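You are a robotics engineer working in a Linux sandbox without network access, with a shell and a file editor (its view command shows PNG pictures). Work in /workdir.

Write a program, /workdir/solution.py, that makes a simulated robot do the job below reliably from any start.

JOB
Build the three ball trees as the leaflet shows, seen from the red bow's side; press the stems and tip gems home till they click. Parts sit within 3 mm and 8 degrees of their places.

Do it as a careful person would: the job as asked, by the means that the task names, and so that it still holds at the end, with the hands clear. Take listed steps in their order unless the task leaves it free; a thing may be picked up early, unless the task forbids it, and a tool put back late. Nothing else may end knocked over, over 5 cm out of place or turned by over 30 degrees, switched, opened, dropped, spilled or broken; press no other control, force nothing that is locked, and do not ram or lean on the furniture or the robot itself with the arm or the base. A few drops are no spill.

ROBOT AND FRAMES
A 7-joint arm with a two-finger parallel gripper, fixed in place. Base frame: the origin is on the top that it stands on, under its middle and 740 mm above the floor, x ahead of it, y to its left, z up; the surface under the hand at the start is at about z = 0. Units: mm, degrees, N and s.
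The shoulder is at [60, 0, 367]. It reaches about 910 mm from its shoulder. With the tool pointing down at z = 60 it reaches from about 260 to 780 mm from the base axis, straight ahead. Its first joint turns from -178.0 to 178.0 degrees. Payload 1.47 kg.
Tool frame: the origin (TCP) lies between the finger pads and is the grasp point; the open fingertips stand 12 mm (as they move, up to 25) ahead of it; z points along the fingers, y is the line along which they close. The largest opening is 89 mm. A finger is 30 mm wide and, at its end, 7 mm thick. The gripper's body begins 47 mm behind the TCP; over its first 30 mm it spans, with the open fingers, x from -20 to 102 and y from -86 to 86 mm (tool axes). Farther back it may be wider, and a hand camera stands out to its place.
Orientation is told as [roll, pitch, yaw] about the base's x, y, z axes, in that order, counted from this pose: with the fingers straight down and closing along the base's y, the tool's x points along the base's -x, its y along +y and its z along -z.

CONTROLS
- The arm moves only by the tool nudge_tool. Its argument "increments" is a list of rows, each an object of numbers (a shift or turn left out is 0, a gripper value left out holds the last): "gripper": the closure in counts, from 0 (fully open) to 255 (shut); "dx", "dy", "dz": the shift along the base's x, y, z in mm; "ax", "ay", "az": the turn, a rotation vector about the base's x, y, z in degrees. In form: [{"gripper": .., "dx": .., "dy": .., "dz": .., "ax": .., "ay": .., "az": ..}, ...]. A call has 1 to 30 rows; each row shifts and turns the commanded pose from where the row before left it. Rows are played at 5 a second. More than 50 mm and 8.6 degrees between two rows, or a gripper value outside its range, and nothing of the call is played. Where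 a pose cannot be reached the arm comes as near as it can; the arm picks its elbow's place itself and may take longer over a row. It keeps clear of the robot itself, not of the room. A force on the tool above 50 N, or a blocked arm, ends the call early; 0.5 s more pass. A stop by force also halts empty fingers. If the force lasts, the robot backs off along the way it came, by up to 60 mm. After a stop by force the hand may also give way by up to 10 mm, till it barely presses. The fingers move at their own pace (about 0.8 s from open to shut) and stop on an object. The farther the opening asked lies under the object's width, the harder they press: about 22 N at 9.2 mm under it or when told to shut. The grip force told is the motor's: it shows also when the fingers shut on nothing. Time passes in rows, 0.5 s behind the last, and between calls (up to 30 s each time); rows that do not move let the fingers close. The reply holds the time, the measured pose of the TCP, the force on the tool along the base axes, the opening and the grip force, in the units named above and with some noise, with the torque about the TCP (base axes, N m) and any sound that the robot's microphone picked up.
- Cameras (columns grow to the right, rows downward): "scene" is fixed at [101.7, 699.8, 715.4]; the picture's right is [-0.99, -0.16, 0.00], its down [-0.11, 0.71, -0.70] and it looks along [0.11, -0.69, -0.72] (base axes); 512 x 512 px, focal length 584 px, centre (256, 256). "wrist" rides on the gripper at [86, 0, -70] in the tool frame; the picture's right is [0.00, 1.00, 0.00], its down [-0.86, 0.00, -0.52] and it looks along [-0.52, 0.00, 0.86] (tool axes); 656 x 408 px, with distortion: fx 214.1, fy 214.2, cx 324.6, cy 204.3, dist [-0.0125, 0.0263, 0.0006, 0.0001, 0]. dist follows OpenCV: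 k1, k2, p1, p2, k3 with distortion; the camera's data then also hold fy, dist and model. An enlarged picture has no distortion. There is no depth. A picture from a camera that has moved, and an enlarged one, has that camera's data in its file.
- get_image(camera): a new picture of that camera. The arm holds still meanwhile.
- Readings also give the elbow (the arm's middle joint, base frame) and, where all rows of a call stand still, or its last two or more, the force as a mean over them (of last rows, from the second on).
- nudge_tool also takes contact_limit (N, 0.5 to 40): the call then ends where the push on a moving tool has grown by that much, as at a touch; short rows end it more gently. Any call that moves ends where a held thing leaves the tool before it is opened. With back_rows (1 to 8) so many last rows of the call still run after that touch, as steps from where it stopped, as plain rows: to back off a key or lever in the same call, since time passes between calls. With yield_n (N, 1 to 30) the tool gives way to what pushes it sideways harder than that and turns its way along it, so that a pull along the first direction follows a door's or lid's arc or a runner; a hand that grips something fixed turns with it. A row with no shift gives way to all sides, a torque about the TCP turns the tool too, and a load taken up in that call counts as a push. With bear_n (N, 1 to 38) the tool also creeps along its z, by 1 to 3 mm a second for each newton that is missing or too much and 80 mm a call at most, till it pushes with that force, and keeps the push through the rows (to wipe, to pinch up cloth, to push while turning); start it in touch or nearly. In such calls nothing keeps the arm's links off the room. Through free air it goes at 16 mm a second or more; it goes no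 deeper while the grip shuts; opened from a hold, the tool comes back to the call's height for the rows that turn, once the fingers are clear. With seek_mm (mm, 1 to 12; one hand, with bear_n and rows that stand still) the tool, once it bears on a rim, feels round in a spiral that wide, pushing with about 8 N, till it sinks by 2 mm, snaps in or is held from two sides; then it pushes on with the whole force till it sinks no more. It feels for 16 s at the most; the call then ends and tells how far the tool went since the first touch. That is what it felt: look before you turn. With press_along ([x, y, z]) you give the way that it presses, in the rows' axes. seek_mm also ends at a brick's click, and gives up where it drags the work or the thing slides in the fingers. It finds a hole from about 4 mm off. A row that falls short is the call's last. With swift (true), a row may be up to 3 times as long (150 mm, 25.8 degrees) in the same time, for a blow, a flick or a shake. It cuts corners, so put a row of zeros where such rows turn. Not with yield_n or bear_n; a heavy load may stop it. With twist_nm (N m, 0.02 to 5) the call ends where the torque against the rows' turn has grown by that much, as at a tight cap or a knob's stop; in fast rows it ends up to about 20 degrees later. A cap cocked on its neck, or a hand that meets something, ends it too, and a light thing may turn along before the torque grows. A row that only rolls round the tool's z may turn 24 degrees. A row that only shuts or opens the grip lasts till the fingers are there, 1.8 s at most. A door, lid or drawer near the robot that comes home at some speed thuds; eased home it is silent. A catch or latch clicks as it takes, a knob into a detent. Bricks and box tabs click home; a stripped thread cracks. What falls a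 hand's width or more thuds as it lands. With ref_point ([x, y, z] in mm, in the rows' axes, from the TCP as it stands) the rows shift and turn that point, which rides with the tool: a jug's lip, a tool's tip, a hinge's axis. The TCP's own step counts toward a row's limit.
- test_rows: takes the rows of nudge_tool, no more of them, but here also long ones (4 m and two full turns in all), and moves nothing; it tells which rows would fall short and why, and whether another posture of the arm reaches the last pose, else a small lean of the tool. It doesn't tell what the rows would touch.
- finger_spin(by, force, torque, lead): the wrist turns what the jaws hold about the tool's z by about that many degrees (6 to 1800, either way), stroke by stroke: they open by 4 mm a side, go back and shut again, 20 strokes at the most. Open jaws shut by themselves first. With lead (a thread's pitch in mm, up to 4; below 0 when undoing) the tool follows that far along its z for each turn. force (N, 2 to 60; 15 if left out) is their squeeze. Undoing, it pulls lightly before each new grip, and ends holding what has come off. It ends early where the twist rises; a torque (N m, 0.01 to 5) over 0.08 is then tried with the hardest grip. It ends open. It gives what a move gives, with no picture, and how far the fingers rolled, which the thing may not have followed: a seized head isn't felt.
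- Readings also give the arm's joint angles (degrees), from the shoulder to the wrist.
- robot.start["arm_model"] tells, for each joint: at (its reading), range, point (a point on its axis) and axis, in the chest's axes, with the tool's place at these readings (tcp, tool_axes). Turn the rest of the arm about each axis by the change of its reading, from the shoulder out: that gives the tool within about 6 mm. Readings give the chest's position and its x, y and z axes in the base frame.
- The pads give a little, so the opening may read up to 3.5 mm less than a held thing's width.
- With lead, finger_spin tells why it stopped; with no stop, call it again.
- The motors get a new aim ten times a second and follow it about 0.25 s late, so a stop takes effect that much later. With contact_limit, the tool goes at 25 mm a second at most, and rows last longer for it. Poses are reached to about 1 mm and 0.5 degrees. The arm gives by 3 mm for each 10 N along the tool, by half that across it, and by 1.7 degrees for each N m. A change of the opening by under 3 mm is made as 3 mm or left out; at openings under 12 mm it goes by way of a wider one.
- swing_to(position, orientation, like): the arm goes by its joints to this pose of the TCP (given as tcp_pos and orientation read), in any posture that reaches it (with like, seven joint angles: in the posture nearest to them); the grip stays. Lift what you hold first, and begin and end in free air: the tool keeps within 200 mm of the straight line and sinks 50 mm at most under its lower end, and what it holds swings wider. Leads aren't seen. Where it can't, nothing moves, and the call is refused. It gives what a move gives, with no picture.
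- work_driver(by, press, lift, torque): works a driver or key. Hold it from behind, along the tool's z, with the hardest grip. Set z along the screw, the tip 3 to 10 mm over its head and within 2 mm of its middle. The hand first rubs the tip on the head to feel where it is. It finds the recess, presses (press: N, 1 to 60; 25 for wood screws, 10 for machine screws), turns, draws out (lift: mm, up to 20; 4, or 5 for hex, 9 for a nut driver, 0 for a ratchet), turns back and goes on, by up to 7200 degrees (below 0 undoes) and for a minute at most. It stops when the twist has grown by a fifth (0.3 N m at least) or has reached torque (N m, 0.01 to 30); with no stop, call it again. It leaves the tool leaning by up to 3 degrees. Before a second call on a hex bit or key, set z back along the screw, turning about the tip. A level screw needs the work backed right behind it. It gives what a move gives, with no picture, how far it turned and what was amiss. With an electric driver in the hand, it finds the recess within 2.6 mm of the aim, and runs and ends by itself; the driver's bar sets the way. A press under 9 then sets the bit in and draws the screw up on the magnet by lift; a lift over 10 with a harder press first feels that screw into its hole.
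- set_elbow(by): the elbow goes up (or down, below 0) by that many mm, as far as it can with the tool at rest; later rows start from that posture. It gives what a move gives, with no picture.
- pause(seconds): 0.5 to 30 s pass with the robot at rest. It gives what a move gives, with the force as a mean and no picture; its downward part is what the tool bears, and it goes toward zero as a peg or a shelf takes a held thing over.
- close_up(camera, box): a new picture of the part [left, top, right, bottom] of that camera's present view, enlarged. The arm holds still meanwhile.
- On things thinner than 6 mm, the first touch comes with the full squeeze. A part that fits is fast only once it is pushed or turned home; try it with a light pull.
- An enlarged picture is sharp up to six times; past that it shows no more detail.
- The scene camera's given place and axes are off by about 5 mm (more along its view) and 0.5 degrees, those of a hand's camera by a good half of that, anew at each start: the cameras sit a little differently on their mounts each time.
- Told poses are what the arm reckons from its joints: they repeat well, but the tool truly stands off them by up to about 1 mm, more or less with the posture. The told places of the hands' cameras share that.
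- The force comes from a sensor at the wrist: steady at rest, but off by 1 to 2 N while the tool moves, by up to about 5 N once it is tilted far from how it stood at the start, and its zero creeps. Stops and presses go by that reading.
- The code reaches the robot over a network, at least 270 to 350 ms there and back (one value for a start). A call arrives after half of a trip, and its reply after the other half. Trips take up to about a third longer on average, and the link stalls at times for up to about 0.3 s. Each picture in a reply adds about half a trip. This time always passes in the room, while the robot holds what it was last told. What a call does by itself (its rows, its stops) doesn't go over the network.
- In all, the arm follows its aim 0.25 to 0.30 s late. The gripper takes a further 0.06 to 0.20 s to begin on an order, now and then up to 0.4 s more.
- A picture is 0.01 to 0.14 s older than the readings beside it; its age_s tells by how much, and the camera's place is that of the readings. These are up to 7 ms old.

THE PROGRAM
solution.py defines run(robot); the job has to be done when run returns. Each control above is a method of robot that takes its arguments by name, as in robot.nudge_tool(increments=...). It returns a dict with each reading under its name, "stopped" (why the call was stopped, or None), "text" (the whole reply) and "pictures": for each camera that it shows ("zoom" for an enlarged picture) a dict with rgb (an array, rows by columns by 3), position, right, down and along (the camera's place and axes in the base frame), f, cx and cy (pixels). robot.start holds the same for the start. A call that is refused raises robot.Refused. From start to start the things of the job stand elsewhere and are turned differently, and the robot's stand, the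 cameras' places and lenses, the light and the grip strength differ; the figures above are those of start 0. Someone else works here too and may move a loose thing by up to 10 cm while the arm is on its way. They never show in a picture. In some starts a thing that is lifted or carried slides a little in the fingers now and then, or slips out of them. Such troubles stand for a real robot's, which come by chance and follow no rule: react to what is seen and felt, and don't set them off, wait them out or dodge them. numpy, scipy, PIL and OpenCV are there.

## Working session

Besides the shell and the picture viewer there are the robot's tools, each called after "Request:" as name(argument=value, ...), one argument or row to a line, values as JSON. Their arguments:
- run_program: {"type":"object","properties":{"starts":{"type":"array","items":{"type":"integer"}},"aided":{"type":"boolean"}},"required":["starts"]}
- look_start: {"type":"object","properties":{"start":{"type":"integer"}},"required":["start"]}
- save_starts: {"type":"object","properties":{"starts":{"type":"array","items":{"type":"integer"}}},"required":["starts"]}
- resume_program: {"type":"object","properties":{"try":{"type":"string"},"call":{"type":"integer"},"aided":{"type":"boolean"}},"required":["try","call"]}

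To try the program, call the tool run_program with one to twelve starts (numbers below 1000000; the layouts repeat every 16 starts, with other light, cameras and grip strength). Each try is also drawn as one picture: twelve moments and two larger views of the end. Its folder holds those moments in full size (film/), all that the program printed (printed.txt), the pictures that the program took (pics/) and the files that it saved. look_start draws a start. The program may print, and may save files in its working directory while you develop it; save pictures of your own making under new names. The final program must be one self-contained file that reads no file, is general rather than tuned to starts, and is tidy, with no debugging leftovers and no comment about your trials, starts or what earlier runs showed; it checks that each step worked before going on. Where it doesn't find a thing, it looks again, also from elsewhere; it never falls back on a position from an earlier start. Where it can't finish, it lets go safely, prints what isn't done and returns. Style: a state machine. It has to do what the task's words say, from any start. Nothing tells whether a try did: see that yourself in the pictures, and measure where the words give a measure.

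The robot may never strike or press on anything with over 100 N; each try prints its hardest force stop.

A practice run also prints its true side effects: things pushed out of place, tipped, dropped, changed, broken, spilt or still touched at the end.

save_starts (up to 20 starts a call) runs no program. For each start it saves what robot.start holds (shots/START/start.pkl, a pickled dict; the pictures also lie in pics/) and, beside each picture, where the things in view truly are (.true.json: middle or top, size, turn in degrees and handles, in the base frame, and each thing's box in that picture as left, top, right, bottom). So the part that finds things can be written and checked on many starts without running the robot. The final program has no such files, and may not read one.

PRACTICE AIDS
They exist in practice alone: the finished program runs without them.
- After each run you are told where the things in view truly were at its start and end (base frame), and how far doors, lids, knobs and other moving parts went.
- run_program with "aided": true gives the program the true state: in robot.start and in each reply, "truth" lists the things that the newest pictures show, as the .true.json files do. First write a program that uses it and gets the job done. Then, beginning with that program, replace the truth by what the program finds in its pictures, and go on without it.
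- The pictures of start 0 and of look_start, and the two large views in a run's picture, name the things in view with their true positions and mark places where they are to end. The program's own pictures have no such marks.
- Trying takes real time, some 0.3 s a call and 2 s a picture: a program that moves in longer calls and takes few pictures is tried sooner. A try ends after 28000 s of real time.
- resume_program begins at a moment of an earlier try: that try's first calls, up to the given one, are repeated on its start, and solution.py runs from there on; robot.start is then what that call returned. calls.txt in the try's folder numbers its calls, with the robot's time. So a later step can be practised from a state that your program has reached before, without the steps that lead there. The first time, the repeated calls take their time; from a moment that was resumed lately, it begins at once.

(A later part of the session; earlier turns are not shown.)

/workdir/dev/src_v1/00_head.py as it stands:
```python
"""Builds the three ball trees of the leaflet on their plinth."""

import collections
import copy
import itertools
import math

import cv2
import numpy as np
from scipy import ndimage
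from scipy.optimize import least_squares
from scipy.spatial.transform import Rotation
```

```bash
cd /workdir && cat src/90_job.py
```

```text
# --------------------------------------------------------------------------
# The job
# --------------------------------------------------------------------------

# Arcs to survey the bench from: facings, the camera's side, and the radius.
SWEEPS = ((range(-100, 101, 20), 1, 340), (range(-150, 121, 20), -1, 300),
          (range(-130, 121, 15), 1, 480))
PATIENCE = 9
FIRM_PUSH = 32.0


class Builder:
    """The state machine. Each state is a method that returns the next state.

    survey, calibrate, take_stock; then for each part choose, inspect, prepare,
    pick, carry, hover, aim, lower, check; at last review and finish. Whatever
    goes wrong leads to recover, and from there to search, find_plinth,
    set_aside or another try.
    """

    def __init__(self, robot):
        self.robot = robot
        self.arm = Arm(robot)
        self.camera = Camera(self.arm)
        self.scene = Scene()
        self.planner = Planner(self.arm, self.camera, self.scene)
        self.visits = collections.Counter()
        self.overview, self.plinth_guesses, self.tried_grips = [], [], []
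        self.unreviewed = list(self.scene.trees)
        self.tree = self.kind = self.part = self.hold = self.plan = self.way = None
        self.after_pick = self.last_seen = None
        self.pressed = self.plinth_is_fresh = False
        self.sure = True

    def run(self):
        state = self.survey
        while state is not None:
            self.visits[state] += 1
            if self.visits[state] > PATIENCE:
                state = self.give_up
            try:
                state = state()
            except Exception as trouble:
                print(f'{state.__name__}: {trouble}')
                state = None if state == self.finish else self.recover
        self.report()

    # ---- taking pictures

    def look(self, points, margin, earlier=(), zenith=28, spread_bearings=False):
        """A picture of the points from a direction unlike the earlier ones."""
        arm = self.arm
        middle = np.reshape(points, (-1, 3)).mean(axis=0)
        arm.rise()
        for q in itertools.islice(self.planner.viewpoints(middle, earlier, zenith,
                                                          spread_bearings), 8):
            if arm.travel(q, self.scene.obstacles()):
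                return self.camera.frame(points, margin).behind(self.load_blocks())
        raise Setback('there is no place to look from')

    def looks(self, count, points, margin, zenith):
        views = []
        for _ in range(count):
            views.append(self.look(points, margin, views, zenith, spread_bearings=True))
        return views

    def load_blocks(self):
        return [] if self.hold is None else [self.kind.block(self.arm.pose @ self.hold)]

    def unhidden(self, view, part):
        return view.toward(part.pose.p, part.kind.bound, self.scene.obstacles([part]) + STAND)

    def sweep(self, number):
        """Pictures of the bench from an arc round the base."""
        arm, views = self.arm, []
        facings, side, radius = SWEEPS[number % len(SWEEPS)]
        if heading(arm.pose.p - arm.chain.shoulder) > np.mean(facings):
            facings = facings[::-1]
        for facing in facings:
            place = arm.chain.shoulder * (1, 1, 0) + about_z(facing) @ vec(radius, 0, 400)
            _, q = arm.chain.postures([Pose(place, tool_axes(facing + 90 * side, 15))], False)
            if len(q) and arm.travel(q[arm.chain.awkwardness(q).argmin()], self.scene.obstacles()):
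                views.append(self.camera.take(vec(200, 14), vec(545, 229)).behind(self.load_blocks()))
        return views

    def chart(self, views, step=3, middle=(260, 0), half=(590, 850)):
        views = [view.behind(self.scene.standing()) for view in views]
        middle = np.array(middle[:2], float)
        return Map(views, self.scene.wood, middle - half, middle + half, step)

    # ---- getting to know the bench

    def survey(self):
        arm, scene = self.arm, self.scene
        out = np.linalg.norm(arm.pose.p[:2])
        arm.glide(Pose([*arm.pose.p[:2] * min(1, 420 / out), max(380, arm.pose.p[2])], arm.pose.R))
        self.overview += self.sweep(self.visits[self.survey] - 1)
        scene.wood = wood_tone(self.overview)
        chart = self.chart(self.overview, 4)
        scene.leaflet = find_leaflet(chart)
        scene.boards = find_boards(chart, scene.back)
        self.plinth_guesses = find_plinths(chart)
        return self.calibrate

    def calibrate(self):
        """Measures the plinth, the side of its bow, and the camera's true place."""
        for guess in self.plinth_guesses:
            views = []
            for count in range(1, 10):
                views.append(self.look(guess.at(CORNERS), 4, views, 25, spread_bearings=True))
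                sights = hole_sights(guess, views)
                if count >= 3 and len(sights) < count:
                    break
                plinth = calibrate(self.camera, guess, sights) if count >= 6 else None
                bow = 0 if plinth is None else bow_ahead(plinth, views, self.scene.wood)
                if abs(bow) > 0.15:
                    self.scene.put_plinth(plinth.spun(0 if bow > 0 else 180))
                    return self.take_stock
        raise Setback('the plinth was not found')

    def take_stock(self):
        scene = self.scene
        if scene.leaflet is not None:
            scene.leaflet = fit(LEAFLET, scene.leaflet, self.overview, WIDE, LEVEL)
        scene.boards = [(fit(BOARD, board, self.overview, WIDE, LEVEL), has_rack)
                        for board, has_rack in scene.boards]
        chart = self.chart(self.overview)
        for kind in LEAFLET_STEPS:
            if not isinstance(kind, Stem):
                scene.take_stock(kind, chart)
        self.look_at_rack()
        self.visits.clear()
        return self.choose

    def look_at_rack(self):
        scene, feet = self.scene, np.array(self.scene.rack_feet())
        if not len(feet):
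            return
        views = self.looks(2, np.vstack([feet + UP * 30, feet + UP * 140]), 10, 30)
        for kind in (SHORT, MEDIUM, TALL):
            pose = kind.standing_on(feet, views) if scene.wanted(kind) else None
            if pose is not None:
                scene.parts = [part for part in scene.parts if part.kind is not kind]
                scene.parts.append(Part(kind, pose, views))

    # ---- taking a part

    def choose(self):
        step = self.scene.next_step()
        if step is None:
            return self.review
        self.tree, self.kind = step
        self.part = self.scene.best(self.kind)
        if self.part is None:
            return self.search
        return self.prepare if self.part.views else self.inspect

    def inspect(self):
        """Finds out from close by how the part lies."""
        scene, part, kind = self.scene, self.part, self.kind
        scene.letdowns[kind].append(part.pose.p)
        views = []
        for count in range(1, 7):
            view = self.look(part.pose.p, kind.bound + 20, views, 28 if count < 3 else 45)
            views.append(self.unhidden(view, part))
            showing = [view for view in views if kind.shows(view, scene.wood, part.pose.p)]
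            if count > 1 and not showing:
                break
            if count > 1:
                pose, support, lead = kind.locate(views[-3:], scene.wood, part.pose)
                if support > 0.56 and (lead > 0.05 or count > 4):
                    part.pose, part.views = pose, views[-3:]
                    scene.letdowns[kind].pop()
                    return self.prepare
                if count > 2 and support < 0.35:
                    break
        scene.parts.remove(part)
        self.last_seen = part.pose.p
        raise Setback(f'no {kind.name} is to be made out where one was seen')

    def prepare(self):
        """Plans a grip that serves to put the part on, or else to set it down better."""
        scene, planner, part = self.scene, self.planner, self.part
        neighbours = [other for other in scene.parts if not isinstance(other.kind, Stem)]
        uses = {self.carry: lambda hold: planner.onto_tree(self.tree, hold),
                self.set_aside: lambda hold: planner.onto_board(self.kind, hold)}
        for brushed, (anyhow, self.after_pick) in itertools.product(
                ([], neighbours),
                ((False, self.carry), (False, self.set_aside), (True, self.set_aside))):
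            self.plan = planner.pick(part, anyhow, uses[self.after_pick], self.tried_grips,
                                     scene.obstacles([part, *brushed]))
            if self.plan is not None:
                return self.pick
        scene.letdowns[part.kind].append(part.pose.p)
        part.views = []
        raise Setback(f'there is no way to grip the {self.kind.name}')

    def pick(self):
        arm, part, kind = self.arm, self.part, self.kind
        way, hold, opening = self.plan
        self.tried_grips.append(way.goal)
        part.views = []
        arm.grip(opening)
        if not arm.travel(way.top, self.scene.obstacles()):
            raise Setback(f'there is no way to the {kind.name}')
        arm.creep(way.gate)
        held = vec(0, 0, np.clip(hold.local(UP * 18)[2], *kind.ends[:, 2]))
        grip = part.pose.at(held)
        view = self.unhidden(self.camera.frame(grip, kind.radius + 22), part)
        seen, support = best_fit(kind.shape, [part.pose], [view], spread=(2, 2, 0.2, 1, 1, 1))
        if support < 0.4:
            raise Setback(f'the {kind.name} has moved')
        goal = way.goal.shifted(seen.at(held) - grip)
        if arm.feel(goal) and goal.gap(arm.pose)[0] > 2.5:
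            raise Setback('the fingers met something')
        arm.grip(0)
        square = abs(arm.opening - 2 * kind.radius) < 3
        if arm.opening < EMPTY or not (square or self.after_pick == self.set_aside):
            arm.grip(opening)
            raise Setback(f'the fingers did not close on the {kind.name}')
        self.scene.parts.remove(part)
        self.take(hold)
        arm.glide(arm.aim.raised(28), 7)
        arm.rise()
        return self.after_pick

    def take(self, hold):
        self.hold = hold
        self.arm.load = np.zeros((0, 4)) if hold is None else placed(self.kind.spheres(), hold)

    def let_go(self):
        self.arm.grip(2 * self.kind.radius + RELEASE)
        self.take(None)

    # ---- putting it on

    def go_above(self, ways):
        """Travels to the beginning of the first way that can be reached."""
        self.arm.rise()
        for self.way in itertools.islice(ways, 6):
            if self.arm.travel(self.way.top, self.scene.obstacles()):
                return True
        return False

    def carry(self):
        if self.go_above(itertools.chain(*(self.planner.onto_tree(self.tree, self.hold, margin)
                                           for margin in (1.5, 0)))):
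            return self.hover
        return self.set_aside

    def hover(self):
        """Looks from above whether the part has slid in the fingers, or the plinth has moved."""
        arm, scene, kind, before = self.arm, self.scene, self.kind, self.hold
        held = arm.pose @ self.hold
        view = self.camera.frame([*held.at(kind.ends), *scene.plinth.at(CORNERS)], kind.radius + 6)
        self.see_hold(view, kind.slides(held, arm.pose.R[:, 1]))
        view = view.behind(self.load_blocks() + scene.standing())
        in_sight = project_edges(view, PLINTH, scene.plinth)[3].sum() > 300
        if in_sight and not self.plinth_is_fresh \
                and best_fit(PLINTH, [scene.plinth], [view], spread=LEVEL)[1] < 0.4:
            return self.find_plinth
        slid, turned = before.gap(self.hold)[0], angle_between(before.axis, self.hold.axis)
        return self.carry if slid > 3.5 or turned > 5 else self.aim

    def see_hold(self, view, guesses):
        """Measures how the part sits in the fingers; the first guess is the likeliest."""
        kind, tool = self.kind, self.arm.pose
        poses = [fit(kind.shape, guess, [view], spread=(2, 1, 2, 1, 3, 1), axes=tool.R)
                 for guess in guesses]
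        supports = np.array([kind.support(pose, [view]) for pose in poses])
        supports[1:] -= 0.06
        if supports.max() > 0.4:
            self.take(upright(kind, tool.inverse() @ poses[supports.argmax()]))

    def tool_at(self, level):
        """The tool's pose that has the held part in line with the tree at this height."""
        R = turn_onto(self.way.goal.R @ self.hold.axis, UP) @ self.way.goal.R
        return Pose(self.tree.at(self.scene.plinth, level).p - R @ self.hold.p, R)

    def held_at(self):
        """Where the held part's middle is, counted from the tree's foot."""
        return (self.arm.pose @ self.hold).p - self.tree.at(self.scene.plinth, 0).p

    def aim(self):
        """Brings the part close over the hole or the stem's tip and looks at both."""
        arm, scene, tree, kind = self.arm, self.scene, self.tree, self.kind
        target = tree.target(scene.plinth)
        above = self.tool_at(tree.mouth() + 12)
        pose = self.planner.peephole(above, kind, self.hold, target)
        above = above.raised(pose.p[2] - above.p[2])
        arm.creep(above)
        arm.creep(pose)
        held = arm.pose @ self.hold
        shown = held.at([kind.ends[0], (0, 0, min(kind.ends[1][2], kind.ends[0][2] + 50))])
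        view = self.camera.frame([*target, *shown], max(kind.radius, 10) + 4)
        self.see_hold(view, [held])
        found = tree.sight(scene.plinth, view.behind(self.load_blocks()))
        arm.creep(above)
        if not found and not self.plinth_is_fresh:
            return self.find_plinth
        self.plinth_is_fresh = False
        return self.lower

    def lower(self):
        """Feels the part in or on, presses it home if it clicks, and lets go."""
        arm, tree, kind = self.arm, self.tree, self.kind
        mouth = tree.mouth()
        release = tree.level(tree.built) + self.way.drop
        arm.creep(self.tool_at(mouth + 6))
        foot = (arm.pose @ self.hold).at(kind.ends[0]) - tree.at(self.scene.plinth, 0).p
        arm.command(arm.aim.shifted(vec(-foot[0], -foot[1], -2)))
        rest, arm.clicked, self.pressed = arm.force, False, False
        for radius in (1.0, 1.0, 1.4, 1.8, 2.2, 2.6, None):
            aside = np.clip((arm.force - rest) * (0.25, 0.25, 0), -1, 1)
            touched = arm.feel(arm.aim.shifted(aside + UP * (release - self.held_at()[2])), 3)
            level = self.held_at()[2]
            threaded = not kind.clicks and level < mouth - TIP - 6
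            if not touched or level < release + 4.5 or (threaded and radius != 1):
                break
            if radius is None:
                raise Setback(f'the {kind.name} did not go on')
            arm.rub(radius if level > mouth - 3.5 else 1.0)
        if kind.clicks and angle_between(arm.pose.axis, -UP) < 45:
            self.push(rest, until_click=True)
        self.let_go()
        tree.built += 1
        return self.check

    def push(self, rest, until_click):
        """Pushes straight down, harder and harder, and eases off again."""
        arm, start = self.arm, self.arm.pose.p[2]
        for _ in range(16):
            force = arm.force - rest
            if (until_click and arm.clicked) or force[2] > FIRM_PUSH or arm.pose.p[2] < start - 6:
                break
            arm.command(arm.aim.shifted(np.clip(force * (0.12, 0.12, 0), -0.6, 0.6) - UP * 1.5))
        arm.command(arm.aim.raised(0.3 * (arm.force - rest)[2]))

    def check(self):
        """Looks whether the part that was let go of last sits in its place."""
        scene, tree = self.scene, self.tree
        kind = self.kind = tree.kinds[tree.built - 1]
        seat = tree.at(scene.plinth, tree.level(tree.built - 1))
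        views = []
        for _ in range(4):
            view = self.look(seat.at(kind.ends), kind.radius + 12, views, 42)
            views.append(view.toward(seat.p, kind.bound, scene.standing(but=tree)))
            if tree.bears(scene.plinth, views[-2:]):
                self.visits.clear()
                self.tried_grips, self.plinth_is_fresh = [], False
                loose = kind.clicks and not (self.arm.clicked or self.pressed)
                return self.press if loose else self.choose
        if not self.plinth_is_fresh:
            return self.find_plinth
        self.plinth_is_fresh = False
        tree.built -= 1
        self.last_seen = seat.p
        raise Setback(f'the {kind.name} is not in its place')

    def press(self):
        """Presses a stem or a gem home with the fingertips."""
        arm, kind, was_sure = self.arm, self.kind, self.sure
        self.pressed, self.sure = True, False
        arm.grip(0)
        if not self.go_above(self.planner.presses(self.tree)):
            raise Setback(f'there is no way to press the {kind.name}')
        arm.creep(self.way.goal.raised(10))
        rest = arm.force
        if arm.feel(self.way.goal.raised(-4), 2.5):
            self.push(rest, until_click=was_sure and not arm.pops)
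        self.sure = was_sure and arm.clicked
        return self.check

    # ---- when things go wrong

    def recover(self):
        """Gets the hand clear and decides how to go on."""
        arm, scene = self.arm, self.scene
        arm.aim = arm.pose
        if self.hold is not None:
            arm.grip(0)
            if arm.opening < EMPTY:
                return self.lose
        arm.rise()
        if scene.plinth is None:
            return self.survey
        if self.hold is not None:
            stuck = self.visits[self.recover] % 3 == 0 or self.tree.abandoned
            return self.set_aside if stuck else self.carry
        return self.choose if self.last_seen is None else self.search

    def lose(self):
        """The part has slipped out: it may have landed in its place, else it is searched for."""
        over_tree = np.linalg.norm(self.held_at()[:2]) < 8
        fell_from = (self.arm.pose @ self.hold).p
        self.let_go()
        self.arm.rise()
        self.robot.pause(seconds=3)
        if over_tree:
            self.arm.clicked = self.pressed = False
            self.tree.built += 1
            return self.check
        self.last_seen = fell_from
        return self.search

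    def search(self):
        """Looks for the part that is needed: round where it was last, else all over the bench."""
        scene, kind, around = self.scene, self.kind, self.last_seen
        self.last_seen = None
        if isinstance(kind, Stem):
            if scene.best(kind) is None:
                scene.spot_stem(kind, self.chart(self.sweep(0), 4), self.overview)
                self.look_at_rack()
        elif around is not None:
            views = self.looks(3, vec(*around[:2], 10), 150, 12)
            scene.take_stock(kind, self.chart(views, 3, around, (180, 180)))
        else:
            self.visits[self.sweep] += 1
            if self.visits[self.sweep] == len(SWEEPS):
                scene.letdowns[kind].clear()
            scene.take_stock(kind, self.chart(self.sweep(self.visits[self.sweep])))
        return self.choose

    def find_plinth(self):
        """Measures the plinth anew; it is loose and may have been moved."""
        scene, before = self.scene, self.scene.plinth
        views = self.looks(3, before.p, 220, 15)
        chart = Map(views, scene.wood, before.p[:2] - 280, before.p[:2] + 280, 4)
        guesses = [fit(PLINTH, before, views, WIDE, LEVEL)] + find_plinths(chart, before.p[2])
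        plinth, support = best_fit(PLINTH, guesses, views, spread=LEVEL)
        if support > 0.4:
            plinth = plinth.spun(0 if plinth.R[:, 0] @ before.R[:, 0] > 0 else 180)
            scene.put_plinth(plinth)
            views = self.looks(2, plinth.at(CORNERS), 10, 20)
            scene.put_plinth(fit(PLINTH, plinth, views, spread=LEVEL))
        self.plinth_is_fresh = True
        return self.check if self.hold is None else self.carry

    def set_aside(self):
        """Sets the held part down on a board, to be taken afresh."""
        arm, kind = self.arm, self.kind
        if not self.go_above(self.planner.onto_board(kind, self.hold, 1)):
            raise Setback(f'there is no place to set the {kind.name} down')
        if not arm.feel(self.way.goal.raised(10), 40):
            arm.feel(self.way.goal.raised(-4), 2.5)
        self.scene.parts.append(Part(kind, arm.pose @ self.hold))
        self.let_go()
        arm.rise()
        self.tried_grips = []
        return self.choose

    def give_up(self):
        """Leaves the present tree unfinished and goes on with the others."""
        self.visits.clear()
        self.last_seen = None
        if self.tree is None or self.tree.abandoned:
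            return self.finish
        self.tree.abandoned = True
        return self.choose if self.hold is None else self.set_aside

    # ---- the end

    def review(self):
        """Looks once more at each tree; after a missed click or a pop, presses them all firmly."""
        while self.unreviewed:
            self.tree = self.unreviewed.pop(0)
            if self.tree.built == len(self.tree.kinds):
                self.arm.clicked, self.pressed = False, self.sure and not self.arm.pops
                return self.check
        return self.finish

    def finish(self):
        arm = self.arm
        arm.aim = arm.pose
        if self.hold is not None:
            arm.feel(arm.aim.raised(self.scene.table - (arm.pose @ self.hold).p[2]), 40)
            self.let_go()
        arm.rise()
        return None

    def report(self):
        for tree in self.scene.trees:
            missing = ', '.join(kind.name for kind in tree.kinds[tree.built:])
            print(f'{tree.name} tree: ' + (f'not done, it lacks {missing}' if missing else 'done'))


def run(robot):
    Builder(robot).run()
```

```bash
cd /workdir && cat src/00_head.py src/10_geom.py src/20_robot.py src/30_arm.py
```

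```text
"""Builds the three ball trees of the leaflet on their plinth."""

import collections
import copy
import heapq
import itertools
import math

import cv2
import numpy as np
from scipy import ndimage
from scipy.optimize import least_squares
from scipy.spatial.transform import Rotation

# --------------------------------------------------------------------------
# Geometry
# --------------------------------------------------------------------------

UP = np.array([0.0, 0.0, 1.0])
FLIP = np.diag([1.0, -1.0, -1.0])
TOOL_DOWN = np.diag([-1.0, 1.0, -1.0])


def vec(*values):
    return np.array(values, float)


def unit(v):
    return v / np.maximum(np.linalg.norm(v, axis=-1, keepdims=True), 1e-9)


def turn(rotation_vector):
    """The rotation matrix of a rotation vector in degrees."""
    return Rotation.from_rotvec(rotation_vector, degrees=True).as_matrix()


def turn_vector(matrix):
    return Rotation.from_matrix(matrix).as_rotvec(degrees=True)


def about_z(angle):
    return turn([0, 0, angle])


def heading(v):
    return math.degrees(math.atan2(v[1], v[0]))


def angle_between(a, b):
    return np.degrees(np.arccos(np.clip((unit(a) * unit(b)).sum(axis=-1), -1, 1)))


def turn_onto(a, b):
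    """The shortest rotation that takes direction a to direction b."""
    axis = np.cross(a, b)
    if np.linalg.norm(axis) < 1e-6:
        axis = np.cross(a, vec(0.6, 0.48, 0.64))
    return turn(unit(axis) * angle_between(a, b))


def roll_pitch_yaw(R):
    yaw = heading(R[:, 0])
    rest = about_z(-yaw) @ R
    return [heading((rest[1, 1], -rest[1, 2])), heading((rest[0, 0], -rest[2, 0])), yaw]


def circle(radius, z, count):
    a = np.arange(count) * 2 * math.pi / count
    return np.c_[radius * np.cos(a), radius * np.sin(a), np.full(count, z)]


def tool_axes(bearing, lean=0.0):
    """Fingers down, the camera's side toward `bearing`; `lean` raises that side."""
    return about_z(bearing + 180) @ TOOL_DOWN @ turn([0, lean, 0])


class Pose:
    """A place p with axes R (as columns)."""

    def __init__(self, p, R=None):
        self.p = np.array(p, float)
        self.R = np.eye(3) if R is None else np.array(R, float)

    def __matmul__(self, other):
        return Pose(self.at(other.p), self.R @ other.R)

    @property
    def axis(self):
        return self.R[:, 2]

    def at(self, points):
        return np.asarray(points, float) @ self.R.T + self.p

    def local(self, points):
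        return (np.asarray(points, float) - self.p) @ self.R

    def inverse(self):
        return Pose(-self.p @ self.R, self.R.T)

    def shifted(self, by):
        return Pose(self.p + by, self.R)

    def raised(self, by):
        return self.shifted(UP * by)

    def toward(self, other, share):
        swing = turn(turn_vector(other.R @ self.R.T) * share)
        return Pose(self.p + (other.p - self.p) * share, swing @ self.R)

    def spun(self, angle):
        return Pose(self.p, self.R @ about_z(angle))

    def gap(self, other):
        """Distance and angle to another pose."""
        return (np.linalg.norm(other.p - self.p),
                np.linalg.norm(turn_vector(other.R @ self.R.T)))


class Block:
    """An obstacle: a box with half sizes `half`, grown all round by `radius`."""

    def __init__(self, pose, half=(0, 0, 0), radius=0.0):
        self.pose, self.half, self.radius = pose, np.array(half, float), radius

    def distance(self, points):
        over = np.abs(self.pose.local(points)) - self.half
        outside = np.linalg.norm(np.maximum(over, 0), axis=-1)
        return outside + np.minimum(over.max(axis=-1), 0) - self.radius

    def hides(self, eye, points):
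        start = self.pose.local(eye)
        rays = self.pose.local(points) - start + 1e-9
        if not self.half.any():
            share = np.clip(-(rays @ start) / (rays ** 2).sum(axis=-1), 0, 1)
            return np.linalg.norm(start + share[..., None] * rays, axis=-1) < self.radius
        ends = [(side * (self.half + self.radius) - start) / rays for side in (1, -1)]
        enter, leave = np.minimum(*ends).max(axis=-1), np.maximum(*ends).min(axis=-1)
        return (enter < leave) & (enter < 1) & (leave > 0)


def box_in(pose, low, high, radius=0.0):
    low, high = np.array(low, float), np.array(high, float)
    return Block(pose @ Pose((low + high) / 2), (high - low) / 2, radius)


def clearance(spheres, blocks):
    """The least gap between spheres (..., n, 4) and any of the blocks."""
    gaps = [(b.distance(spheres[..., :3]) - spheres[..., 3]).min(axis=-1) for b in blocks]
    return np.min(gaps + [np.full(spheres.shape[:-2], 1000.0)], axis=0)


def near(blocks, points, reach):
    return [b for b in blocks if b.distance(np.asarray(points)).min() < reach]


def placed(spheres, pose):
    return np.c_[pose.at(spheres[:, :3]), spheres[:, 3]]


# --------------------------------------------------------------------------
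# The robot's body
# --------------------------------------------------------------------------

WIDEST = 88.8
PALM = 47.0
TABLE = box_in(Pose([0, 0, 0]), (-3000, -3000, -100), (3000, 3000, 0))
STAND = [box_in(Pose([0, 0, 0]), (-135, -140, 62), (143, 220, 101)),
         box_in(Pose([0, 0, 0]), (-40, -10, 0), (40, 90, 62), 70),
         box_in(Pose([-93, 172, 0]), (0, 0, 100), (0, 0, 1200), 40)]
COLUMN = box_in(Pose([60, 0, 0]), (0, 0, 100), (0, 0, 367), 65)


def finger_reach(opening):
    """How far the fingertips stand ahead of the TCP at this opening."""
    return 25 - 0.88 * (55 - math.sqrt(55 ** 2 - (opening / 2 - 7) ** 2))


def finger_spheres(opening):
    tip, inner = finger_reach(opening), opening / 2
    one = [(x, inner + 3.5, tip - back, 3.5)
           for x in (-12, -4, 4, 12) for back in (3, 11, 19, 28, 37)]
    one += [(x, inner + y, tip, 0) for x in (-15, 15) for y in (0, 7)]
    one += [(x, inner + 8, tip - back, 5.5) for x in (-4, 4) for back in (15, 25, 35)]
    one += [(0, inner + 13, tip - 46, 12), (0, 42 + 0.36 * opening, -42 - 0.25 * opening, 12),
            (0, 27 + 0.45 * opening, -32 - 0.15 * opening, 11)]
    one = np.array(one)
    return np.vstack([one, one * (1, -1, 1, 1)])


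def finger_blocks(tool, opening):
    """The fingers as they stand in a camera's way."""
    tip, inner = finger_reach(opening), opening / 2
    sizes = [(30, 7, 42, 0), (22, 14, 70, 8)]
    return [Block(tool @ Pose([0, side * (inner + y / 2), tip - back - z / 2]),
                  (x / 2, y / 2, z / 2), 0.6) for x, y, z, back in sizes for side in (1, -1)]


def hand_spheres(opening):
    """The gripper and its camera, as spheres in the tool frame."""
    body = [(x, y, -58, 12) for x in (-13, 13) for y in (-41, -20, 0, 20, 41)]
    body += [(0, y, z, 34) for y in (-20, 20) for z in (-85, -120)]
    body += [(97, 0, -81, 22), (75, 0, -100, 10), (55, 0, -115, 10)]
    body += [(-48, y, z, 17) for y in (-12, 12) for z in (-92, -115, -138)]
    return np.vstack([finger_spheres(opening), body])


class Chain:
    """The arm's kinematics, for many postures at a time."""

    LIMB_RADII = np.array([62, 62, 58, 52, 52, 55, 50, 50, 45.0])

    def __init__(self, start):
        model = start['arm_model']
        self.at = np.array(model['at'])
        self.low, self.high = np.array(model['range']).T
        self.points = np.array(model['point'] + [model['tcp']]) + start['chest position']
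        self.axes = unit(np.array(model['axis']))
        self.tool = Rotation.from_matrix(np.array(model['tool_axes']).T).as_matrix()
        self.shoulder = self.points[0]

    def forward(self, q):
        """Joint points with the TCP last (n, 8, 3), joint axes, and the tool's axes."""
        R = np.broadcast_to(np.eye(3), (len(q), 3, 3))
        points, axes = [np.broadcast_to(self.points[0], (len(q), 3))], []
        for i, axis in enumerate(self.axes):
            axes.append(R @ axis)
            R = R @ turn(np.outer(q[:, i] - self.at[i], axis))
            points.append(points[-1] + R @ (self.points[i + 1] - self.points[i]))
        return np.stack(points, 1), np.stack(axes, 1), R @ self.tool

    def spheres(self, q, hand):
        """The arm's limbs and the given hand spheres in these postures."""
        points, axes, R = self.forward(q)
        shoulder, elbow, wrist, flange, tcp = (points[:, i] for i in (0, 3, 5, 6, 7))
        forearm, along = axes[:, 4], R[:, :, 2]
        limbs = np.stack([(shoulder + elbow) / 2, elbow, wrist - 260 * forearm,
                          wrist - 170 * forearm, wrist - 80 * forearm, wrist,
                          flange - 100 * along, flange - 50 * along, flange], 1)
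        centres = np.concatenate([limbs, hand[:, :3] @ R.transpose(0, 2, 1) + tcp[:, None]], 1)
        radii = np.broadcast_to(np.r_[self.LIMB_RADII, hand[:, 3]], centres.shape[:2])
        return np.concatenate([centres, radii[..., None]], 2)

    def room(self, q):
        """Degrees left to the nearest end of a joint."""
        return np.minimum(q - self.low, self.high - q).min(axis=-1)

    def awkwardness(self, q):
        """Small for an elbow-up posture far from the joints' ends."""
        room = np.minimum(q - self.low, self.high - q)
        tight = (np.maximum(0, 1 - room / 30) ** 2).sum(axis=-1)
        return (3 * tight + (q[..., 2] / 70) ** 2 + (q[..., 4] / 130) ** 2
                + (q[..., 6] / 300) ** 2)

    def solve(self, poses, q, rounds=8, relax=False):
        """Postures near q that reach the poses, and which of them got there."""
        p, R = np.array([x.p for x in poses]), np.array([x.R for x in poses])
        q = np.array(q, float)
        for k in range(rounds + 1):
            points, axes, tool = self.forward(q)
            spin = Rotation.from_matrix(R @ tool.transpose(0, 2, 1)).as_rotvec()
            miss = np.c_[(p - points[:, 7]) / 300, spin]
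            if k == rounds:
                return q, np.abs(miss).max(axis=1) < 0.003
            J = np.concatenate([np.cross(axes, points[:, 7:] - points[:, :7]) / 300, axes], 2)
            Jt = J.transpose(0, 2, 1)
            inverse = J @ np.linalg.inv(Jt @ J + 0.002 * np.eye(6))
            step = np.degrees(inverse @ miss[..., None])[..., 0]
            if relax and k < rounds - 5:
                nudged = q[:, None] + 0.1 * np.eye(7)
                slope = (self.awkwardness(nudged) - self.awkwardness(q)[:, None]) / 0.1
                wish = np.clip(-500 * slope, -10, 10)[..., None]
                step += (wish - inverse @ (Jt @ wish))[..., 0]
            step /= np.maximum(1, np.abs(step).max(axis=1, keepdims=True) / 25)
            q = np.clip(q + step, self.low + 1, self.high - 1)

    def postures(self, poses, flipped=True):
        """Postures from several first guesses: (index of the pose, posture) pairs."""
        if not poses:
            return np.zeros(0, int), np.zeros((0, 7))
        wrists = [(0, 60), (70, 60), (-70, 60), (150, 10), (-150, 10)][:5 if flipped else 3]
        goals = [x for x in poses for _ in wrists]
        q = np.array([[heading(x.p - self.shoulder), 10, 0, 120, *wrist, 0]
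                      for x in poses for wrist in wrists], float)
        left = self.forward(q)[2].transpose(0, 2, 1) @ np.array([x.R for x in goals])
        q[:, 6] = np.degrees(np.arctan2(left[:, 1, 0] - left[:, 0, 1],
                                        left[:, 0, 0] + left[:, 1, 1]))
        q, reached = self.solve(goals, q, 28, relax=True)
        reached &= (self.room(q) > 4) & (q[:, 3] > 32)
        return np.repeat(np.arange(len(poses)), len(wrists))[reached], q[reached]

    def follow(self, q, start, end):
        """The postures along a straight move, or None where it leaves the reach."""
        distance, angle = start.gap(end)
        steps = 1 + int(max(distance / 25, angle / 8))
        path = [q]
        for k in range(1, steps + 1):
            moved, reached = self.solve([start.toward(end, k / steps)], [path[-1]], 4)
            if not reached[0] or self.room(moved[0]) < 3 or moved[0, 3] < 30 \
                    or np.abs(moved[0] - path[-1]).max() > 20:
                return None
            path.append(moved[0])


# --------------------------------------------------------------------------
# Moving
# --------------------------------------------------------------------------

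CRUISE = 200.0
EMPTY = 4.0


class Setback(Exception):
    """A step did not go as planned; the state machine decides what follows."""


class Arm:
    """Moves the arm and keeps its latest readings."""

    def __init__(self, robot):
        self.robot = robot
        self.chain = Chain(robot.start)
        self.load = np.zeros((0, 4))
        self.clicked, self.pops = False, 0
        self.read(robot.start)
        self.aim = self.pose

    def read(self, reply):
        axes = Rotation.from_euler('xyz', reply['orientation'], degrees=True).as_matrix()
        self.pose = Pose(reply['tcp_pos'], axes @ TOOL_DOWN)
        self.q = np.array(reply['joint angles'])
        self.opening = reply['opening']
        self.force = np.array(reply['force'])
        self.stopped = reply['stopped']
        heard = str(reply.get('heard'))
        self.pops += 'pop' in heard
        self.clicked = 'pop' not in heard and (self.clicked or 'snap' in heard or 'click' in heard)

    def hand(self):
        return np.vstack([hand_spheres(self.opening), self.load])

    def grip(self, opening):
        counts = round(255 * (1 - min(opening, WIDEST) / WIDEST))
        self.read(self.robot.nudge_tool(increments=[{'gripper': counts}]))

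    def nudge(self, steps, **options):
        rows = [dict(zip(('dx', 'dy', 'dz', 'ax', 'ay', 'az'), step.tolist())) for step in steps]
        self.read(self.robot.nudge_tool(increments=rows, **options))
        if len(self.load) and self.opening < EMPTY:
            raise Setback('the part has left the fingers')

    def command(self, goal, step=40.0, **options):
        """Sends the aim straight to the goal; False if the move was stopped."""
        start = self.aim
        distance, angle = start.gap(goal)
        count = 1 + int(max(distance / step, angle / 7))
        if count > 30:
            return (self.command(start.toward(goal, 0.5), step, **options)
                    and self.command(goal, step, **options))
        change = np.r_[goal.p - start.p, turn_vector(goal.R @ start.R.T)] / count
        self.nudge([change] * count, **options)
        self.aim = goal
        if self.stopped and distance > 0.1:
            share = (self.pose.p - start.p) @ (goal.p - start.p) / distance ** 2
            self.aim = start.toward(goal, share)
        return not self.stopped

    def glide(self, goal, step=40.0, **options):
        """Moves straight through free air."""
        for _ in range(2):
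            if not self.command(goal, step, **options):
                raise Setback(f'a move was stopped: {self.stopped}')
            off, askew = goal.gap(self.pose)
            if off < 2 and askew < 1.2:
                return
            self.aim = self.pose
        if off > 5 or askew > 3:
            raise Setback('a move fell short')

    def creep(self, goal):
        """Moves straight through air that ought to be free, ready to stop at a touch."""
        self.glide(goal, contact_limit=8)

    def feel(self, goal, step=5.0):
        """Moves slowly toward something; True if it was touched on the way."""
        return not self.command(goal, step, contact_limit=5)

    def rub(self, radius, sink=1.2):
        """Circles lightly on what the load has touched, so that it slips off an edge."""
        ring = circle(radius, -sink, 6)
        self.nudge(np.diff(np.vstack([UP * 0, ring, ring[0], UP * -sink]), axis=0))
        self.aim = self.aim.raised(-sink)

    def cruise_pose(self, pose, hand):
        """The pose, raised until the hand is above everything on the table."""
        spheres = placed(hand, pose)
        return pose.raised(max(0, CRUISE + 8 - (spheres[:, 2] - spheres[:, 3]).min()))

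    def pose_of(self, q):
        points, _, R = self.chain.forward(q[None])
        return Pose(points[0, 7], R[0])

    def free(self, path, hand, blocks, margin):
        """Whether postures keep clear of the blocks and of the robot's own column."""
        spheres = self.chain.spheres(path, hand)
        return (clearance(spheres, blocks + STAND).min() > margin
                and clearance(spheres[:, 5:], [COLUMN]).min() > 5)

    def can_swing(self, q_from, q_to, blocks, margin):
        count = 2 + int(np.abs(q_to - q_from).max() / 5)
        path = np.linspace(q_from, q_to, count)
        hand = self.hand()
        spheres = self.chain.spheres(path, hand)
        if (spheres[:, 9:, 2] - spheres[:, 9:, 3]).min() < CRUISE - 12 \
                or (spheres[:, :9, 2] - spheres[:, :9, 3]).min() < CRUISE - 40:
            return False
        first, last = clearance(spheres[[0, -1]], blocks + STAND) - 3
        return self.free(path, hand, blocks, min(margin, first, max(last, 1)))

    def stopovers(self, goal):
        """Postures that may serve on the way to a goal posture."""
        postures, facings = [], []
        for q in (self.q, goal):
            pose = self.pose_of(q)
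            out = (pose.p - self.chain.shoulder) * (1, 1, 0)
            facings.append(heading(out))
            for shift in (UP * 70, UP * 150, UP * 70 - unit(out) * 90, UP * 70 + unit(out) * 90):
                path = self.chain.follow(q, pose, pose.shifted(shift))
                postures += [] if path is None else [path[-1]]
        for share in (0, 0.33, 0.67, 1):
            between = self.q + (goal - self.q) * share
            facing = facings[0] + (facings[1] - facings[0]) * share
            postures += [vec(facing, -20, 0, 122, 0, 78, between[6]),
                         vec(facing, -42, 0, 148, 0, 74, between[6]),
                         vec(facing, -20, 0, 112, *between[4:]),
                         vec(facing, -45, 0, 125, *between[4:]),
                         between * (1, 0, 1, 0, 1, 1, 1) + (0, 0, 0, 115, 0, 0, 0)]
        return postures

    def route(self, goal, blocks):
        """The postures to swing through to a goal posture, or None."""
        if self.can_swing(self.q, goal, blocks, 20):
            return [goal]
        nodes = [self.q, goal] + self.stopovers(goal)
        for margin in (20, 6):
            ways, done = [(0.0, 0.0, [0])], set()
            while ways:
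                _, cost, way = heapq.heappop(ways)
                here = nodes[way[-1]]
                if way[-1] in done or (len(way) > 1 and not self.can_swing(
                        nodes[way[-2]], here, blocks, margin)):
                    continue
                if way[-1] == 1:
                    return [nodes[k] for k in way[1:]]
                done.add(way[-1])
                for k, q in enumerate(nodes):
                    so_far = cost + 40 + np.abs(q - here).max()
                    heapq.heappush(ways, (so_far + np.abs(goal - q).max(), so_far, way + [k]))
        return None

    def swing(self, q, splits=3):
        pose = self.pose_of(q)
        try:
            self.read(self.robot.swing_to(position=pose.p.tolist(), like=q.tolist(),
                                          orientation=roll_pitch_yaw(pose.R @ TOOL_DOWN)))
        except self.robot.Refused:
            return splits > 0 and self.swing((self.q + q) / 2, splits - 1) \
                and self.swing(q, splits - 1)
        arrived = not self.stopped and pose.gap(self.pose)[0] < 3
        self.aim = pose if arrived else self.pose
        if self.stopped:
            raise Setback(f'a swing was stopped: {self.stopped}')
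        return arrived

    def rise(self):
        """Goes straight up to the cruising height."""
        goal = self.cruise_pose(self.aim, self.hand())
        if goal.p[2] > self.aim.p[2] + 5:
            self.glide(goal)

    def travel(self, q, blocks):
        """Swings to a posture at cruising height; False if there is no way."""
        self.rise()
        way = self.route(q, blocks)
        return way is not None and all(self.swing(posture) for posture in way)

    def effort(self, q):
        """A cost for going to postures."""
        far = np.abs(q - self.q) * vec(1, 1, 1, 1, 0.7, 0.7, 0.4)
        return self.chain.awkwardness(q) + far.max(axis=-1) / 100
```

```bash
cd /workdir && cat src/40_view.py src/50_shapes.py
```

```text
# --------------------------------------------------------------------------
# Pictures
# --------------------------------------------------------------------------

def camera_pose(picture):
    axes = np.array([picture['right'], picture['down'], picture['along']]).T
    return Pose(picture['position'], Rotation.from_matrix(axes).as_matrix())


def sample(image, uv):
    """Bilinear samples of an image at pixels of shape (rows, columns, 2)."""
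    return cv2.remap(image, np.ascontiguousarray(uv, np.float32), None, cv2.INTER_LINEAR,
                     borderMode=cv2.BORDER_REPLICATE)


class Camera:
    """The hand camera, with the correction of its told place on the gripper."""

    def __init__(self, arm):
        self.arm = arm
        first = arm.robot.start['pictures']['wrist']
        self.told_mount = arm.pose.inverse() @ camera_pose(first)
        self.correction = Pose([0, 0, 0])
        self.f, self.centre = first['f'], vec(first['cx'], first['cy'])
        self.k1, self.k2 = first['dist'][:2]
        self.size = np.array(first['rgb'].shape[1::-1], float)

    @property
    def mount(self):
        return self.told_mount @ self.correction

    def pixels(self, tool, points):
        """Where points fall in the unenlarged picture."""
        local = (tool @ self.mount).local(points)
        flat = np.clip(local[..., :2] / np.maximum(local[..., 2:], 1), -2, 2)
        r2 = (flat ** 2).sum(axis=-1, keepdims=True)
        return self.centre + self.f * flat * (1 + self.k1 * r2 + self.k2 * r2 ** 2)

    def take(self, low, high):
        """An enlarged picture of the box between two pixels."""
        half = np.maximum((high - low) / 2, self.size / 12)
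        half = np.minimum(self.size * (half / self.size).max(), self.size / 2)
        middle = np.clip((low + high) / 2, half, self.size - half)
        box = np.r_[middle - half, middle + half].round().astype(int).tolist()
        picture = self.arm.robot.close_up(camera='wrist', box=box)['pictures']['zoom']
        return View(picture, self, finger_blocks(self.arm.pose, self.arm.opening))

    def frame(self, points, margin):
        """An enlarged picture of the points and of `margin` mm around them."""
        around = np.vstack([np.eye(3), -np.eye(3)]) * margin
        uv = self.pixels(self.arm.pose, np.reshape(points, (-1, 1, 3)) + around).reshape(-1, 2)
        return self.take(uv.min(axis=0), uv.max(axis=0))


class View:
    """One picture, with the blocks that stand in its way."""

    def __init__(self, picture, camera, blockers):
        self.camera, self.blockers = camera, blockers
        self.told = camera_pose(picture)
        self.f, self.centre = picture['f'], vec(picture['cx'], picture['cy'])
        self.rgb = np.asarray(picture['rgb'], np.float32)
        self.size = np.array(self.rgb.shape[1::-1])
        self.log = np.log(self.rgb + 14)
        self.blurs = {}

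    @property
    def eye(self):
        return self.told @ self.camera.correction

    def project(self, points):
        local = self.eye.local(points)
        return self.centre + self.f * local[..., :2] / np.maximum(local[..., 2:], 1)

    def inside(self, uv, margin=0):
        return ((uv >= margin) & (uv <= self.size - 1 - margin)).all(axis=-1)

    def scale(self, point):
        """Pixels to a millimetre at a point."""
        return self.f / max(self.eye.local(point)[2], 1)

    def hidden(self, points):
        eye = self.eye.p
        return np.any([block.hides(eye, points) for block in self.blockers]
                      + [np.zeros(points.shape[:-1], bool)], axis=0)

    def behind(self, blocks):
        """The same picture, with more blocks in its way."""
        other = copy.copy(self)
        other.blockers = self.blockers + blocks
        return other

    def toward(self, point, radius, blocks):
        """The same picture, minding those blocks that may hide a thing at the point."""
        return self.behind(near(blocks, np.linspace(point, self.eye.p, 30), radius + 5))

    def flattened(self, frame, half, step):
        """The picture as it lies on the frame's xy plane."""
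        x, y = (np.arange(-h, h + step / 2, step) for h in half)
        grid = np.stack(np.meshgrid(x, y, [0.0]), -1)[:, :, 0]
        return sample(self.log, self.project(frame.at(grid)))

    def blurred(self, sigma):
        sigma = round(sigma * 2) / 2
        if sigma not in self.blurs:
            self.blurs[sigma] = cv2.GaussianBlur(self.log, (0, 0), sigma)
        return self.blurs[sigma]


# --------------------------------------------------------------------------
# Shapes, as the edges that a camera sees of them
# --------------------------------------------------------------------------

FLOOR = 43.0
HOLES = np.array([(-82.0, 0, 0), (0, 0, 0), (82.0, 0, 0)])
CORNERS = np.array([(x, y, 0.0) for x in (-120, 120) for y in (-40, 40)])


class Edges:
    """Short edge pieces, each with the normals of the two faces that meet in it.

    A sharp piece shows when either face is turned to the eye, a smooth one
    only on the outline.
    """

    def __init__(self, rows):
        self.rows = rows = np.array(rows, float)
        self.point, self.tangent = rows[:, :3], rows[:, 3:6]
        self.faces, self.sharp = rows[:, 6:12].reshape(-1, 2, 3), rows[:, 12] > 0

    def showing(self, eye):
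        """For eyes (..., 3) in the shape's frame: the pieces seen, and those on the outline."""
        facing = np.einsum('...ni,nfi->...nf', eye[..., None, :] - self.point, self.faces) > 0
        outline = facing[..., 0] != facing[..., 1]
        return outline | (self.sharp & facing[..., 0]), outline

    def between(self, low, high):
        """The pieces between two heights."""
        return Edges(self.rows[(self.point[:, 2] > low) & (self.point[:, 2] < high)])

    def seen(self, eye):
        shown, _ = self.showing(eye)
        return self.point[shown], self.tangent[shown]


class BallEdges(Edges):
    """The rims of a drilled ball, and the outline of its sphere."""

    def __init__(self, rows, radius, half_height):
        super().__init__(rows)
        self.radius, self.half_height = radius, half_height

    def outline(self, eye):
        away = np.linalg.norm(eye)
        around = turn_onto(UP, eye / away)
        ring = circle(1.0, 0.0, 90) @ around.T
        points = (eye * (self.radius / away) ** 2
                  + ring * self.radius * math.sqrt(1 - (self.radius / away) ** 2))
        return points, np.cross(eye / away, ring) * self.radius * 2 * math.pi / 90

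    def seen(self, eye):
        points, tangents = self.outline(eye)
        round_part = np.abs(points[:, 2]) < self.half_height
        rims = super().seen(eye)
        return np.vstack([points[round_part], rims[0]]), np.vstack([tangents[round_part], rims[1]])


def line(a, b, face, other, sharp=True, spacing=1.6):
    """Rows for Edges along a straight edge."""
    a, b = np.array(a, float), np.array(b, float)
    count = max(1, round(np.linalg.norm(b - a) / spacing))
    return [[*(a + (b - a) * (k + 0.5) / count), *((b - a) / count), *face, *other, sharp]
            for k in range(count)]


def rim(radius, z, face, count=32):
    """Rows for the mouth of a hole in a flat face."""
    ring = circle(radius, z, count)
    return [[*p, *(np.cross(UP, p) * 2 * math.pi / count), *face, *face, True] for p in ring]


def lathe(profile, sharp_rings=(), facets=0, spacing=1.6):
    """Rows for a turned body from its (radius, z) profile, bottom to top."""
    count = facets or 48
    rings = [circle(r, z, count) for r, z in profile]
    bands = [unit(np.cross(np.roll(a, -1, 0) - a, b - a)) for a, b in zip(rings, rings[1:])]
    faces = [np.tile(-UP, (count, 1))] + bands + [np.tile(UP, (count, 1))]
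    rows = []
    for k, ring in enumerate(rings):
        for i in range(count):
            rows += line(ring[i - 1], ring[i], faces[k][i - 1], faces[k + 1][i - 1],
                         bool(facets) or k in sharp_rings)
            if k and np.linalg.norm(ring[i] - rings[k - 1][i]) > 2.5:
                rows += line(rings[k - 1][i], ring[i], faces[k][i - 1], faces[k][i],
                             bool(facets), spacing)
    return rows


def box_edges(low, high, z, spacing=4.0):
    """Rows for the top edges of a box."""
    corners = [(low[0], low[1], z), (high[0], low[1], z), (high[0], high[1], z), (low[0], high[1], z)]
    return [row for a, b in zip(corners, corners[1:] + corners[:1])
            for row in line(a, b, UP, UP, True, spacing)]


def ring_edges(radius, height, bore, bevel):
    h = height / 2
    profile = [(radius - bevel, -h), (radius, bevel - h), (radius, h - bevel), (radius - bevel, h)]
    return Edges(lathe(profile, (1, 2)) + rim(bore, h - bevel, UP) + rim(bore, bevel - h, -UP))


def ball_edges(radius, height, bore, bevel):
    h = height / 2
    return BallEdges(rim(bore, h - bevel, UP) + rim(bore, bevel - h, -UP), radius, h)


def gem_edges(foot=7.8, low=-8.0, high=2.0, girdle=12.5, table=4.1, socket=4.7):
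    profile = [(foot, -13), (girdle, low), (girdle, high), (table, 13)]
    return Edges(lathe(profile, facets=10) + rim(socket, -13, -UP, 16))


def stem_edges(length, bevel=1.0, tip=10.0, tip_radius=4.0, tip_bevel=1.2, shoulder=1.0):
    h = length / 2
    shaft = [(6 - bevel, -h), (6, bevel - h), (6, h - tip - shoulder), (6 - shoulder, h - tip)]
    peg = [(tip_radius, h - tip), (tip_radius, h - tip_bevel), (tip_radius - tip_bevel, h)]
    return Edges(lathe(shaft, spacing=3) + lathe(peg, (2,))[48:])


def leaflet_edges(slope=62):
    face, up = vec(0, -math.sin(math.radians(slope)), math.cos(math.radians(slope))), \
        vec(0, math.cos(math.radians(slope)), math.sin(math.radians(slope)))
    left, right = vec(-210, 0, 1), vec(210, 0, 1)
    return Edges([row for a, b in ((left, right), (left, left + up * 150), (right, right + up * 150))
                  for row in line(a, b, face, face, True, 6)])


PLINTH = Edges(box_edges((-124.7, -39.6), (124.7, 39.6), 2.5) + box_edges((-119.5, -34.5), (119.5, 34.5), 2))
BOARD = Edges(box_edges((-100, -135), (100, 135), 8, 6))
LEAFLET = leaflet_edges()


# --------------------------------------------------------------------------
# Fitting a shape to pictures
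# --------------------------------------------------------------------------

def project_edges(view, shape, pose):
    """The shape's visible pieces: points, pixels, pixel normals and lengths in mm."""
    points, tangents = shape.seen(pose.local(view.eye.p))
    points, tangents = pose.at(points), tangents @ pose.R.T
    uv = view.project(points)
    along = view.project(points + tangents / 2) - view.project(points - tangents / 2)
    keep = view.inside(uv, 4) & ~view.hidden(points)
    lengths = np.linalg.norm(along, axis=1) / view.scale(pose.p)
    return points[keep], uv[keep], unit(along[keep])[:, ::-1] * (1, -1), lengths[keep]


def match_edges(view, shape, pose, reach):
    """Looks `reach` mm to both sides of each piece for an edge in the picture.

    Gives the points, their pixel normals, where along these the edge lies,
    how clear it is (0 to 1), and the pieces' lengths.
    """
    points, uv, normals, lengths = project_edges(view, shape, pose)
    if not len(points):
        return points, normals, lengths, lengths, lengths
    span = max(1.5, reach * view.scale(pose.p))
    sigma = np.clip(span / 6, 1, 3)
    offsets = np.arange(-span - sigma, span + sigma + 0.01, sigma / 2)
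    across = uv[:, None] + normals[:, None] * offsets[:, None]
    sideways = normals[:, None, ::-1] * (2 * sigma, -2 * sigma)
    image = view.blurred(sigma)
    profile = sum(sample(image, across + k * sideways) for k in (-1, 0, 1)) / 3
    slope = np.linalg.norm(profile[:, 2:] - profile[:, :-2], axis=2)
    before, here, after = slope[:, :-2], slope[:, 1:-1], slope[:, 2:]
    offsets = offsets[2:-2]
    peaks = (here >= before) & (here > after)
    worth = peaks * np.sqrt(here) * np.exp(-(offsets / span) ** 2)
    best = worth.argmax(axis=1)
    before, here, after, worth = (a[np.arange(len(best)), best] for a in (before, here, after, worth))
    fine = np.clip((before - after) / np.minimum(before - 2 * here + after, -1e-9), -1, 1)
    clear = (worth > 0) * here ** 2 / (here ** 2 + 0.04 ** 2)
    return points, normals, (uv * normals).sum(axis=1) + offsets[best] + fine * sigma / 4, \
        clear, lengths


def misses(view, points, normals, found):
    """How many mm the points lie off the edges found for them."""
    depth = view.eye.local(points)[:, 2]
    return ((view.project(points) * normals).sum(axis=1) - found) * depth / view.f


def agreement(shape, pose, views, tolerance=0.35):
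    """For each view, the share of the shape's edges that the picture bears out."""
    shares = []
    for view in views:
        points, normals, found, clear, lengths = match_edges(view, shape, pose, 2 * tolerance)
        slack = max(tolerance, 0.7 / view.scale(pose.p))
        near = np.exp(-(misses(view, points, normals, found) / slack) ** 2 / 2)
        shares.append((near * clear * lengths).sum() / max(lengths.sum(), 15))
    return np.array(shares)


def fit(shape, pose, views, reaches=(3, 2, 1.2, 0.7, 0.5), spread=(30,) * 6, axes=None):
    """Moves the pose until the shape's edges lie on those in the pictures.

    `spread` tells how far the first guess may be off: three shifts in mm and
    three turns in degrees, along the given axes or else those of the base.
    """
    axes = np.eye(3) if axes is None else axes
    guess, stiffness = pose, np.diag(1 / np.array(spread, float) ** 2)
    for reach in reaches:
        matches = [(view, *match_edges(view, shape, pose, reach)) for view in views]
        matches = [(view, pose.local(points), *rest) for view, points, *rest in matches]
        for _ in range(3):
            drift = np.r_[(pose.p - guess.p) @ axes, turn_vector(pose.R @ guess.R.T) @ axes]
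            H, g = stiffness.copy(), stiffness @ drift
            for view, local, normals, found, clear, lengths in matches:
                points = pose.at(local)
                miss = misses(view, points, normals, found)
                ray = view.eye.local(points)
                slant = (normals * ray[:, :2]).sum(axis=1) / ray[:, 2]
                push = np.c_[normals, -slant] @ view.eye.R.T
                J = np.c_[push @ axes, np.radians(np.cross(points - pose.p, push)) @ axes]
                weight = clear * lengths / (1 + (3 * miss / reach) ** 2) ** 1.5 / (0.2 + reach / 2)
                H += J.T @ (J * weight[:, None])
                g += J.T @ (weight * miss)
            step = -np.linalg.solve(H, g)
            pose = Pose(pose.p + axes @ step[:3], turn(axes @ step[3:]) @ pose.R)
    return pose


def best_fit(shape, guesses, views, reaches=(2, 1.2, 0.7, 0.5), **priors):
    """The best of the fits from several guesses, and how well it is borne out."""
    poses = [fit(shape, guess, views, reaches, **priors) for guess in guesses]
    shares = [agreement(shape, pose, views).mean() for pose in poses]
    return poses[np.argmax(shares)], max(shares)


def find_hole(view, guess, reach):
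    """The pixel of the middle of a plinth hole near the guess, or None."""
    step = 0.5
    away = np.hypot(*np.mgrid[-10:10.1:step, -10:10.1:step])
    inner, outer = away < 5.5, (away > 7) & (away < 10)
    pattern = np.float32(outer / outer.sum() - inner / inner.sum())
    flat = view.flattened(guess, (reach + 10, reach + 10), step).mean(axis=2)
    dark = cv2.matchTemplate(flat, pattern, cv2.TM_CCORR)
    row, column = np.unravel_index(dark.argmax(), dark.shape)
    hole = guess @ Pose([column * step - reach, row * step - reach, 0])
    rays, radii = circle(1, 0, 48), np.arange(4, 9, 0.1)
    for _ in range(2):
        light = sample(view.rgb, view.project(hole.at(rays[:, None] * radii[:, None])))
        rise = ndimage.gaussian_filter1d(light.mean(axis=2), 2.5, axis=1, order=1)
        rise = np.maximum(rise - 0.5 * rise.max(axis=1, keepdims=True), 0) + 1e-9
        found = rise @ radii / rise.sum(axis=1)
        ring = least_squares(lambda x: rays[:, :2] @ x[:2] + x[2] - found, [0, 0, 6.3],
                             loss='cauchy', f_scale=0.15)
        hole = hole @ Pose([*ring.x[:2], 0])
    mouth = hole.at(circle(7, 0, 8))
    plain = view.inside(view.project(mouth), 2).all() and not view.hidden(mouth).any()
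    round_hole = np.percentile(np.abs(ring.fun), 75) < 0.25 and abs(ring.x[2] - 6.3) < 0.6
    return view.project(hole.p) if plain and round_hole and dark.max() > 0.25 else None


def hole_sights(plinth, views):
    """Each hole of the plinth in each picture that shows it: (view, hole, pixel)."""
    seen = [(view, hole, find_hole(view, plinth @ Pose(hole), 14))
            for view in views for hole in HOLES]
    return [sight for sight in seen if sight[2] is not None]


def calibrate(camera, plinth, seen):
    """Corrects the camera's place from sights of the plinth's holes; gives the plinth or None."""
    spread = vec(3, 3, 6, 0.4, 0.4, 0.4, 30, 30, 0.6, 10)

    def residuals(x):
        camera.correction = Pose(x[:3], turn(x[3:6]))
        at = plinth @ Pose(x[6:9], about_z(x[9]))
        return np.concatenate([0.2 * x / spread] + [
            (view.project(at.at(hole)) - uv) / view.scale(at.p) for view, hole, uv in seen])

    best = least_squares(residuals, np.zeros(10), loss='soft_l1', f_scale=0.3, x_scale=spread)
    if (np.abs(residuals(best.x)[10:]) < 0.6).sum() < max(18, 1.7 * len(seen)):
        residuals(np.zeros(10))
        return None
    return plinth @ Pose(best.x[6:9], about_z(best.x[9]))
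```

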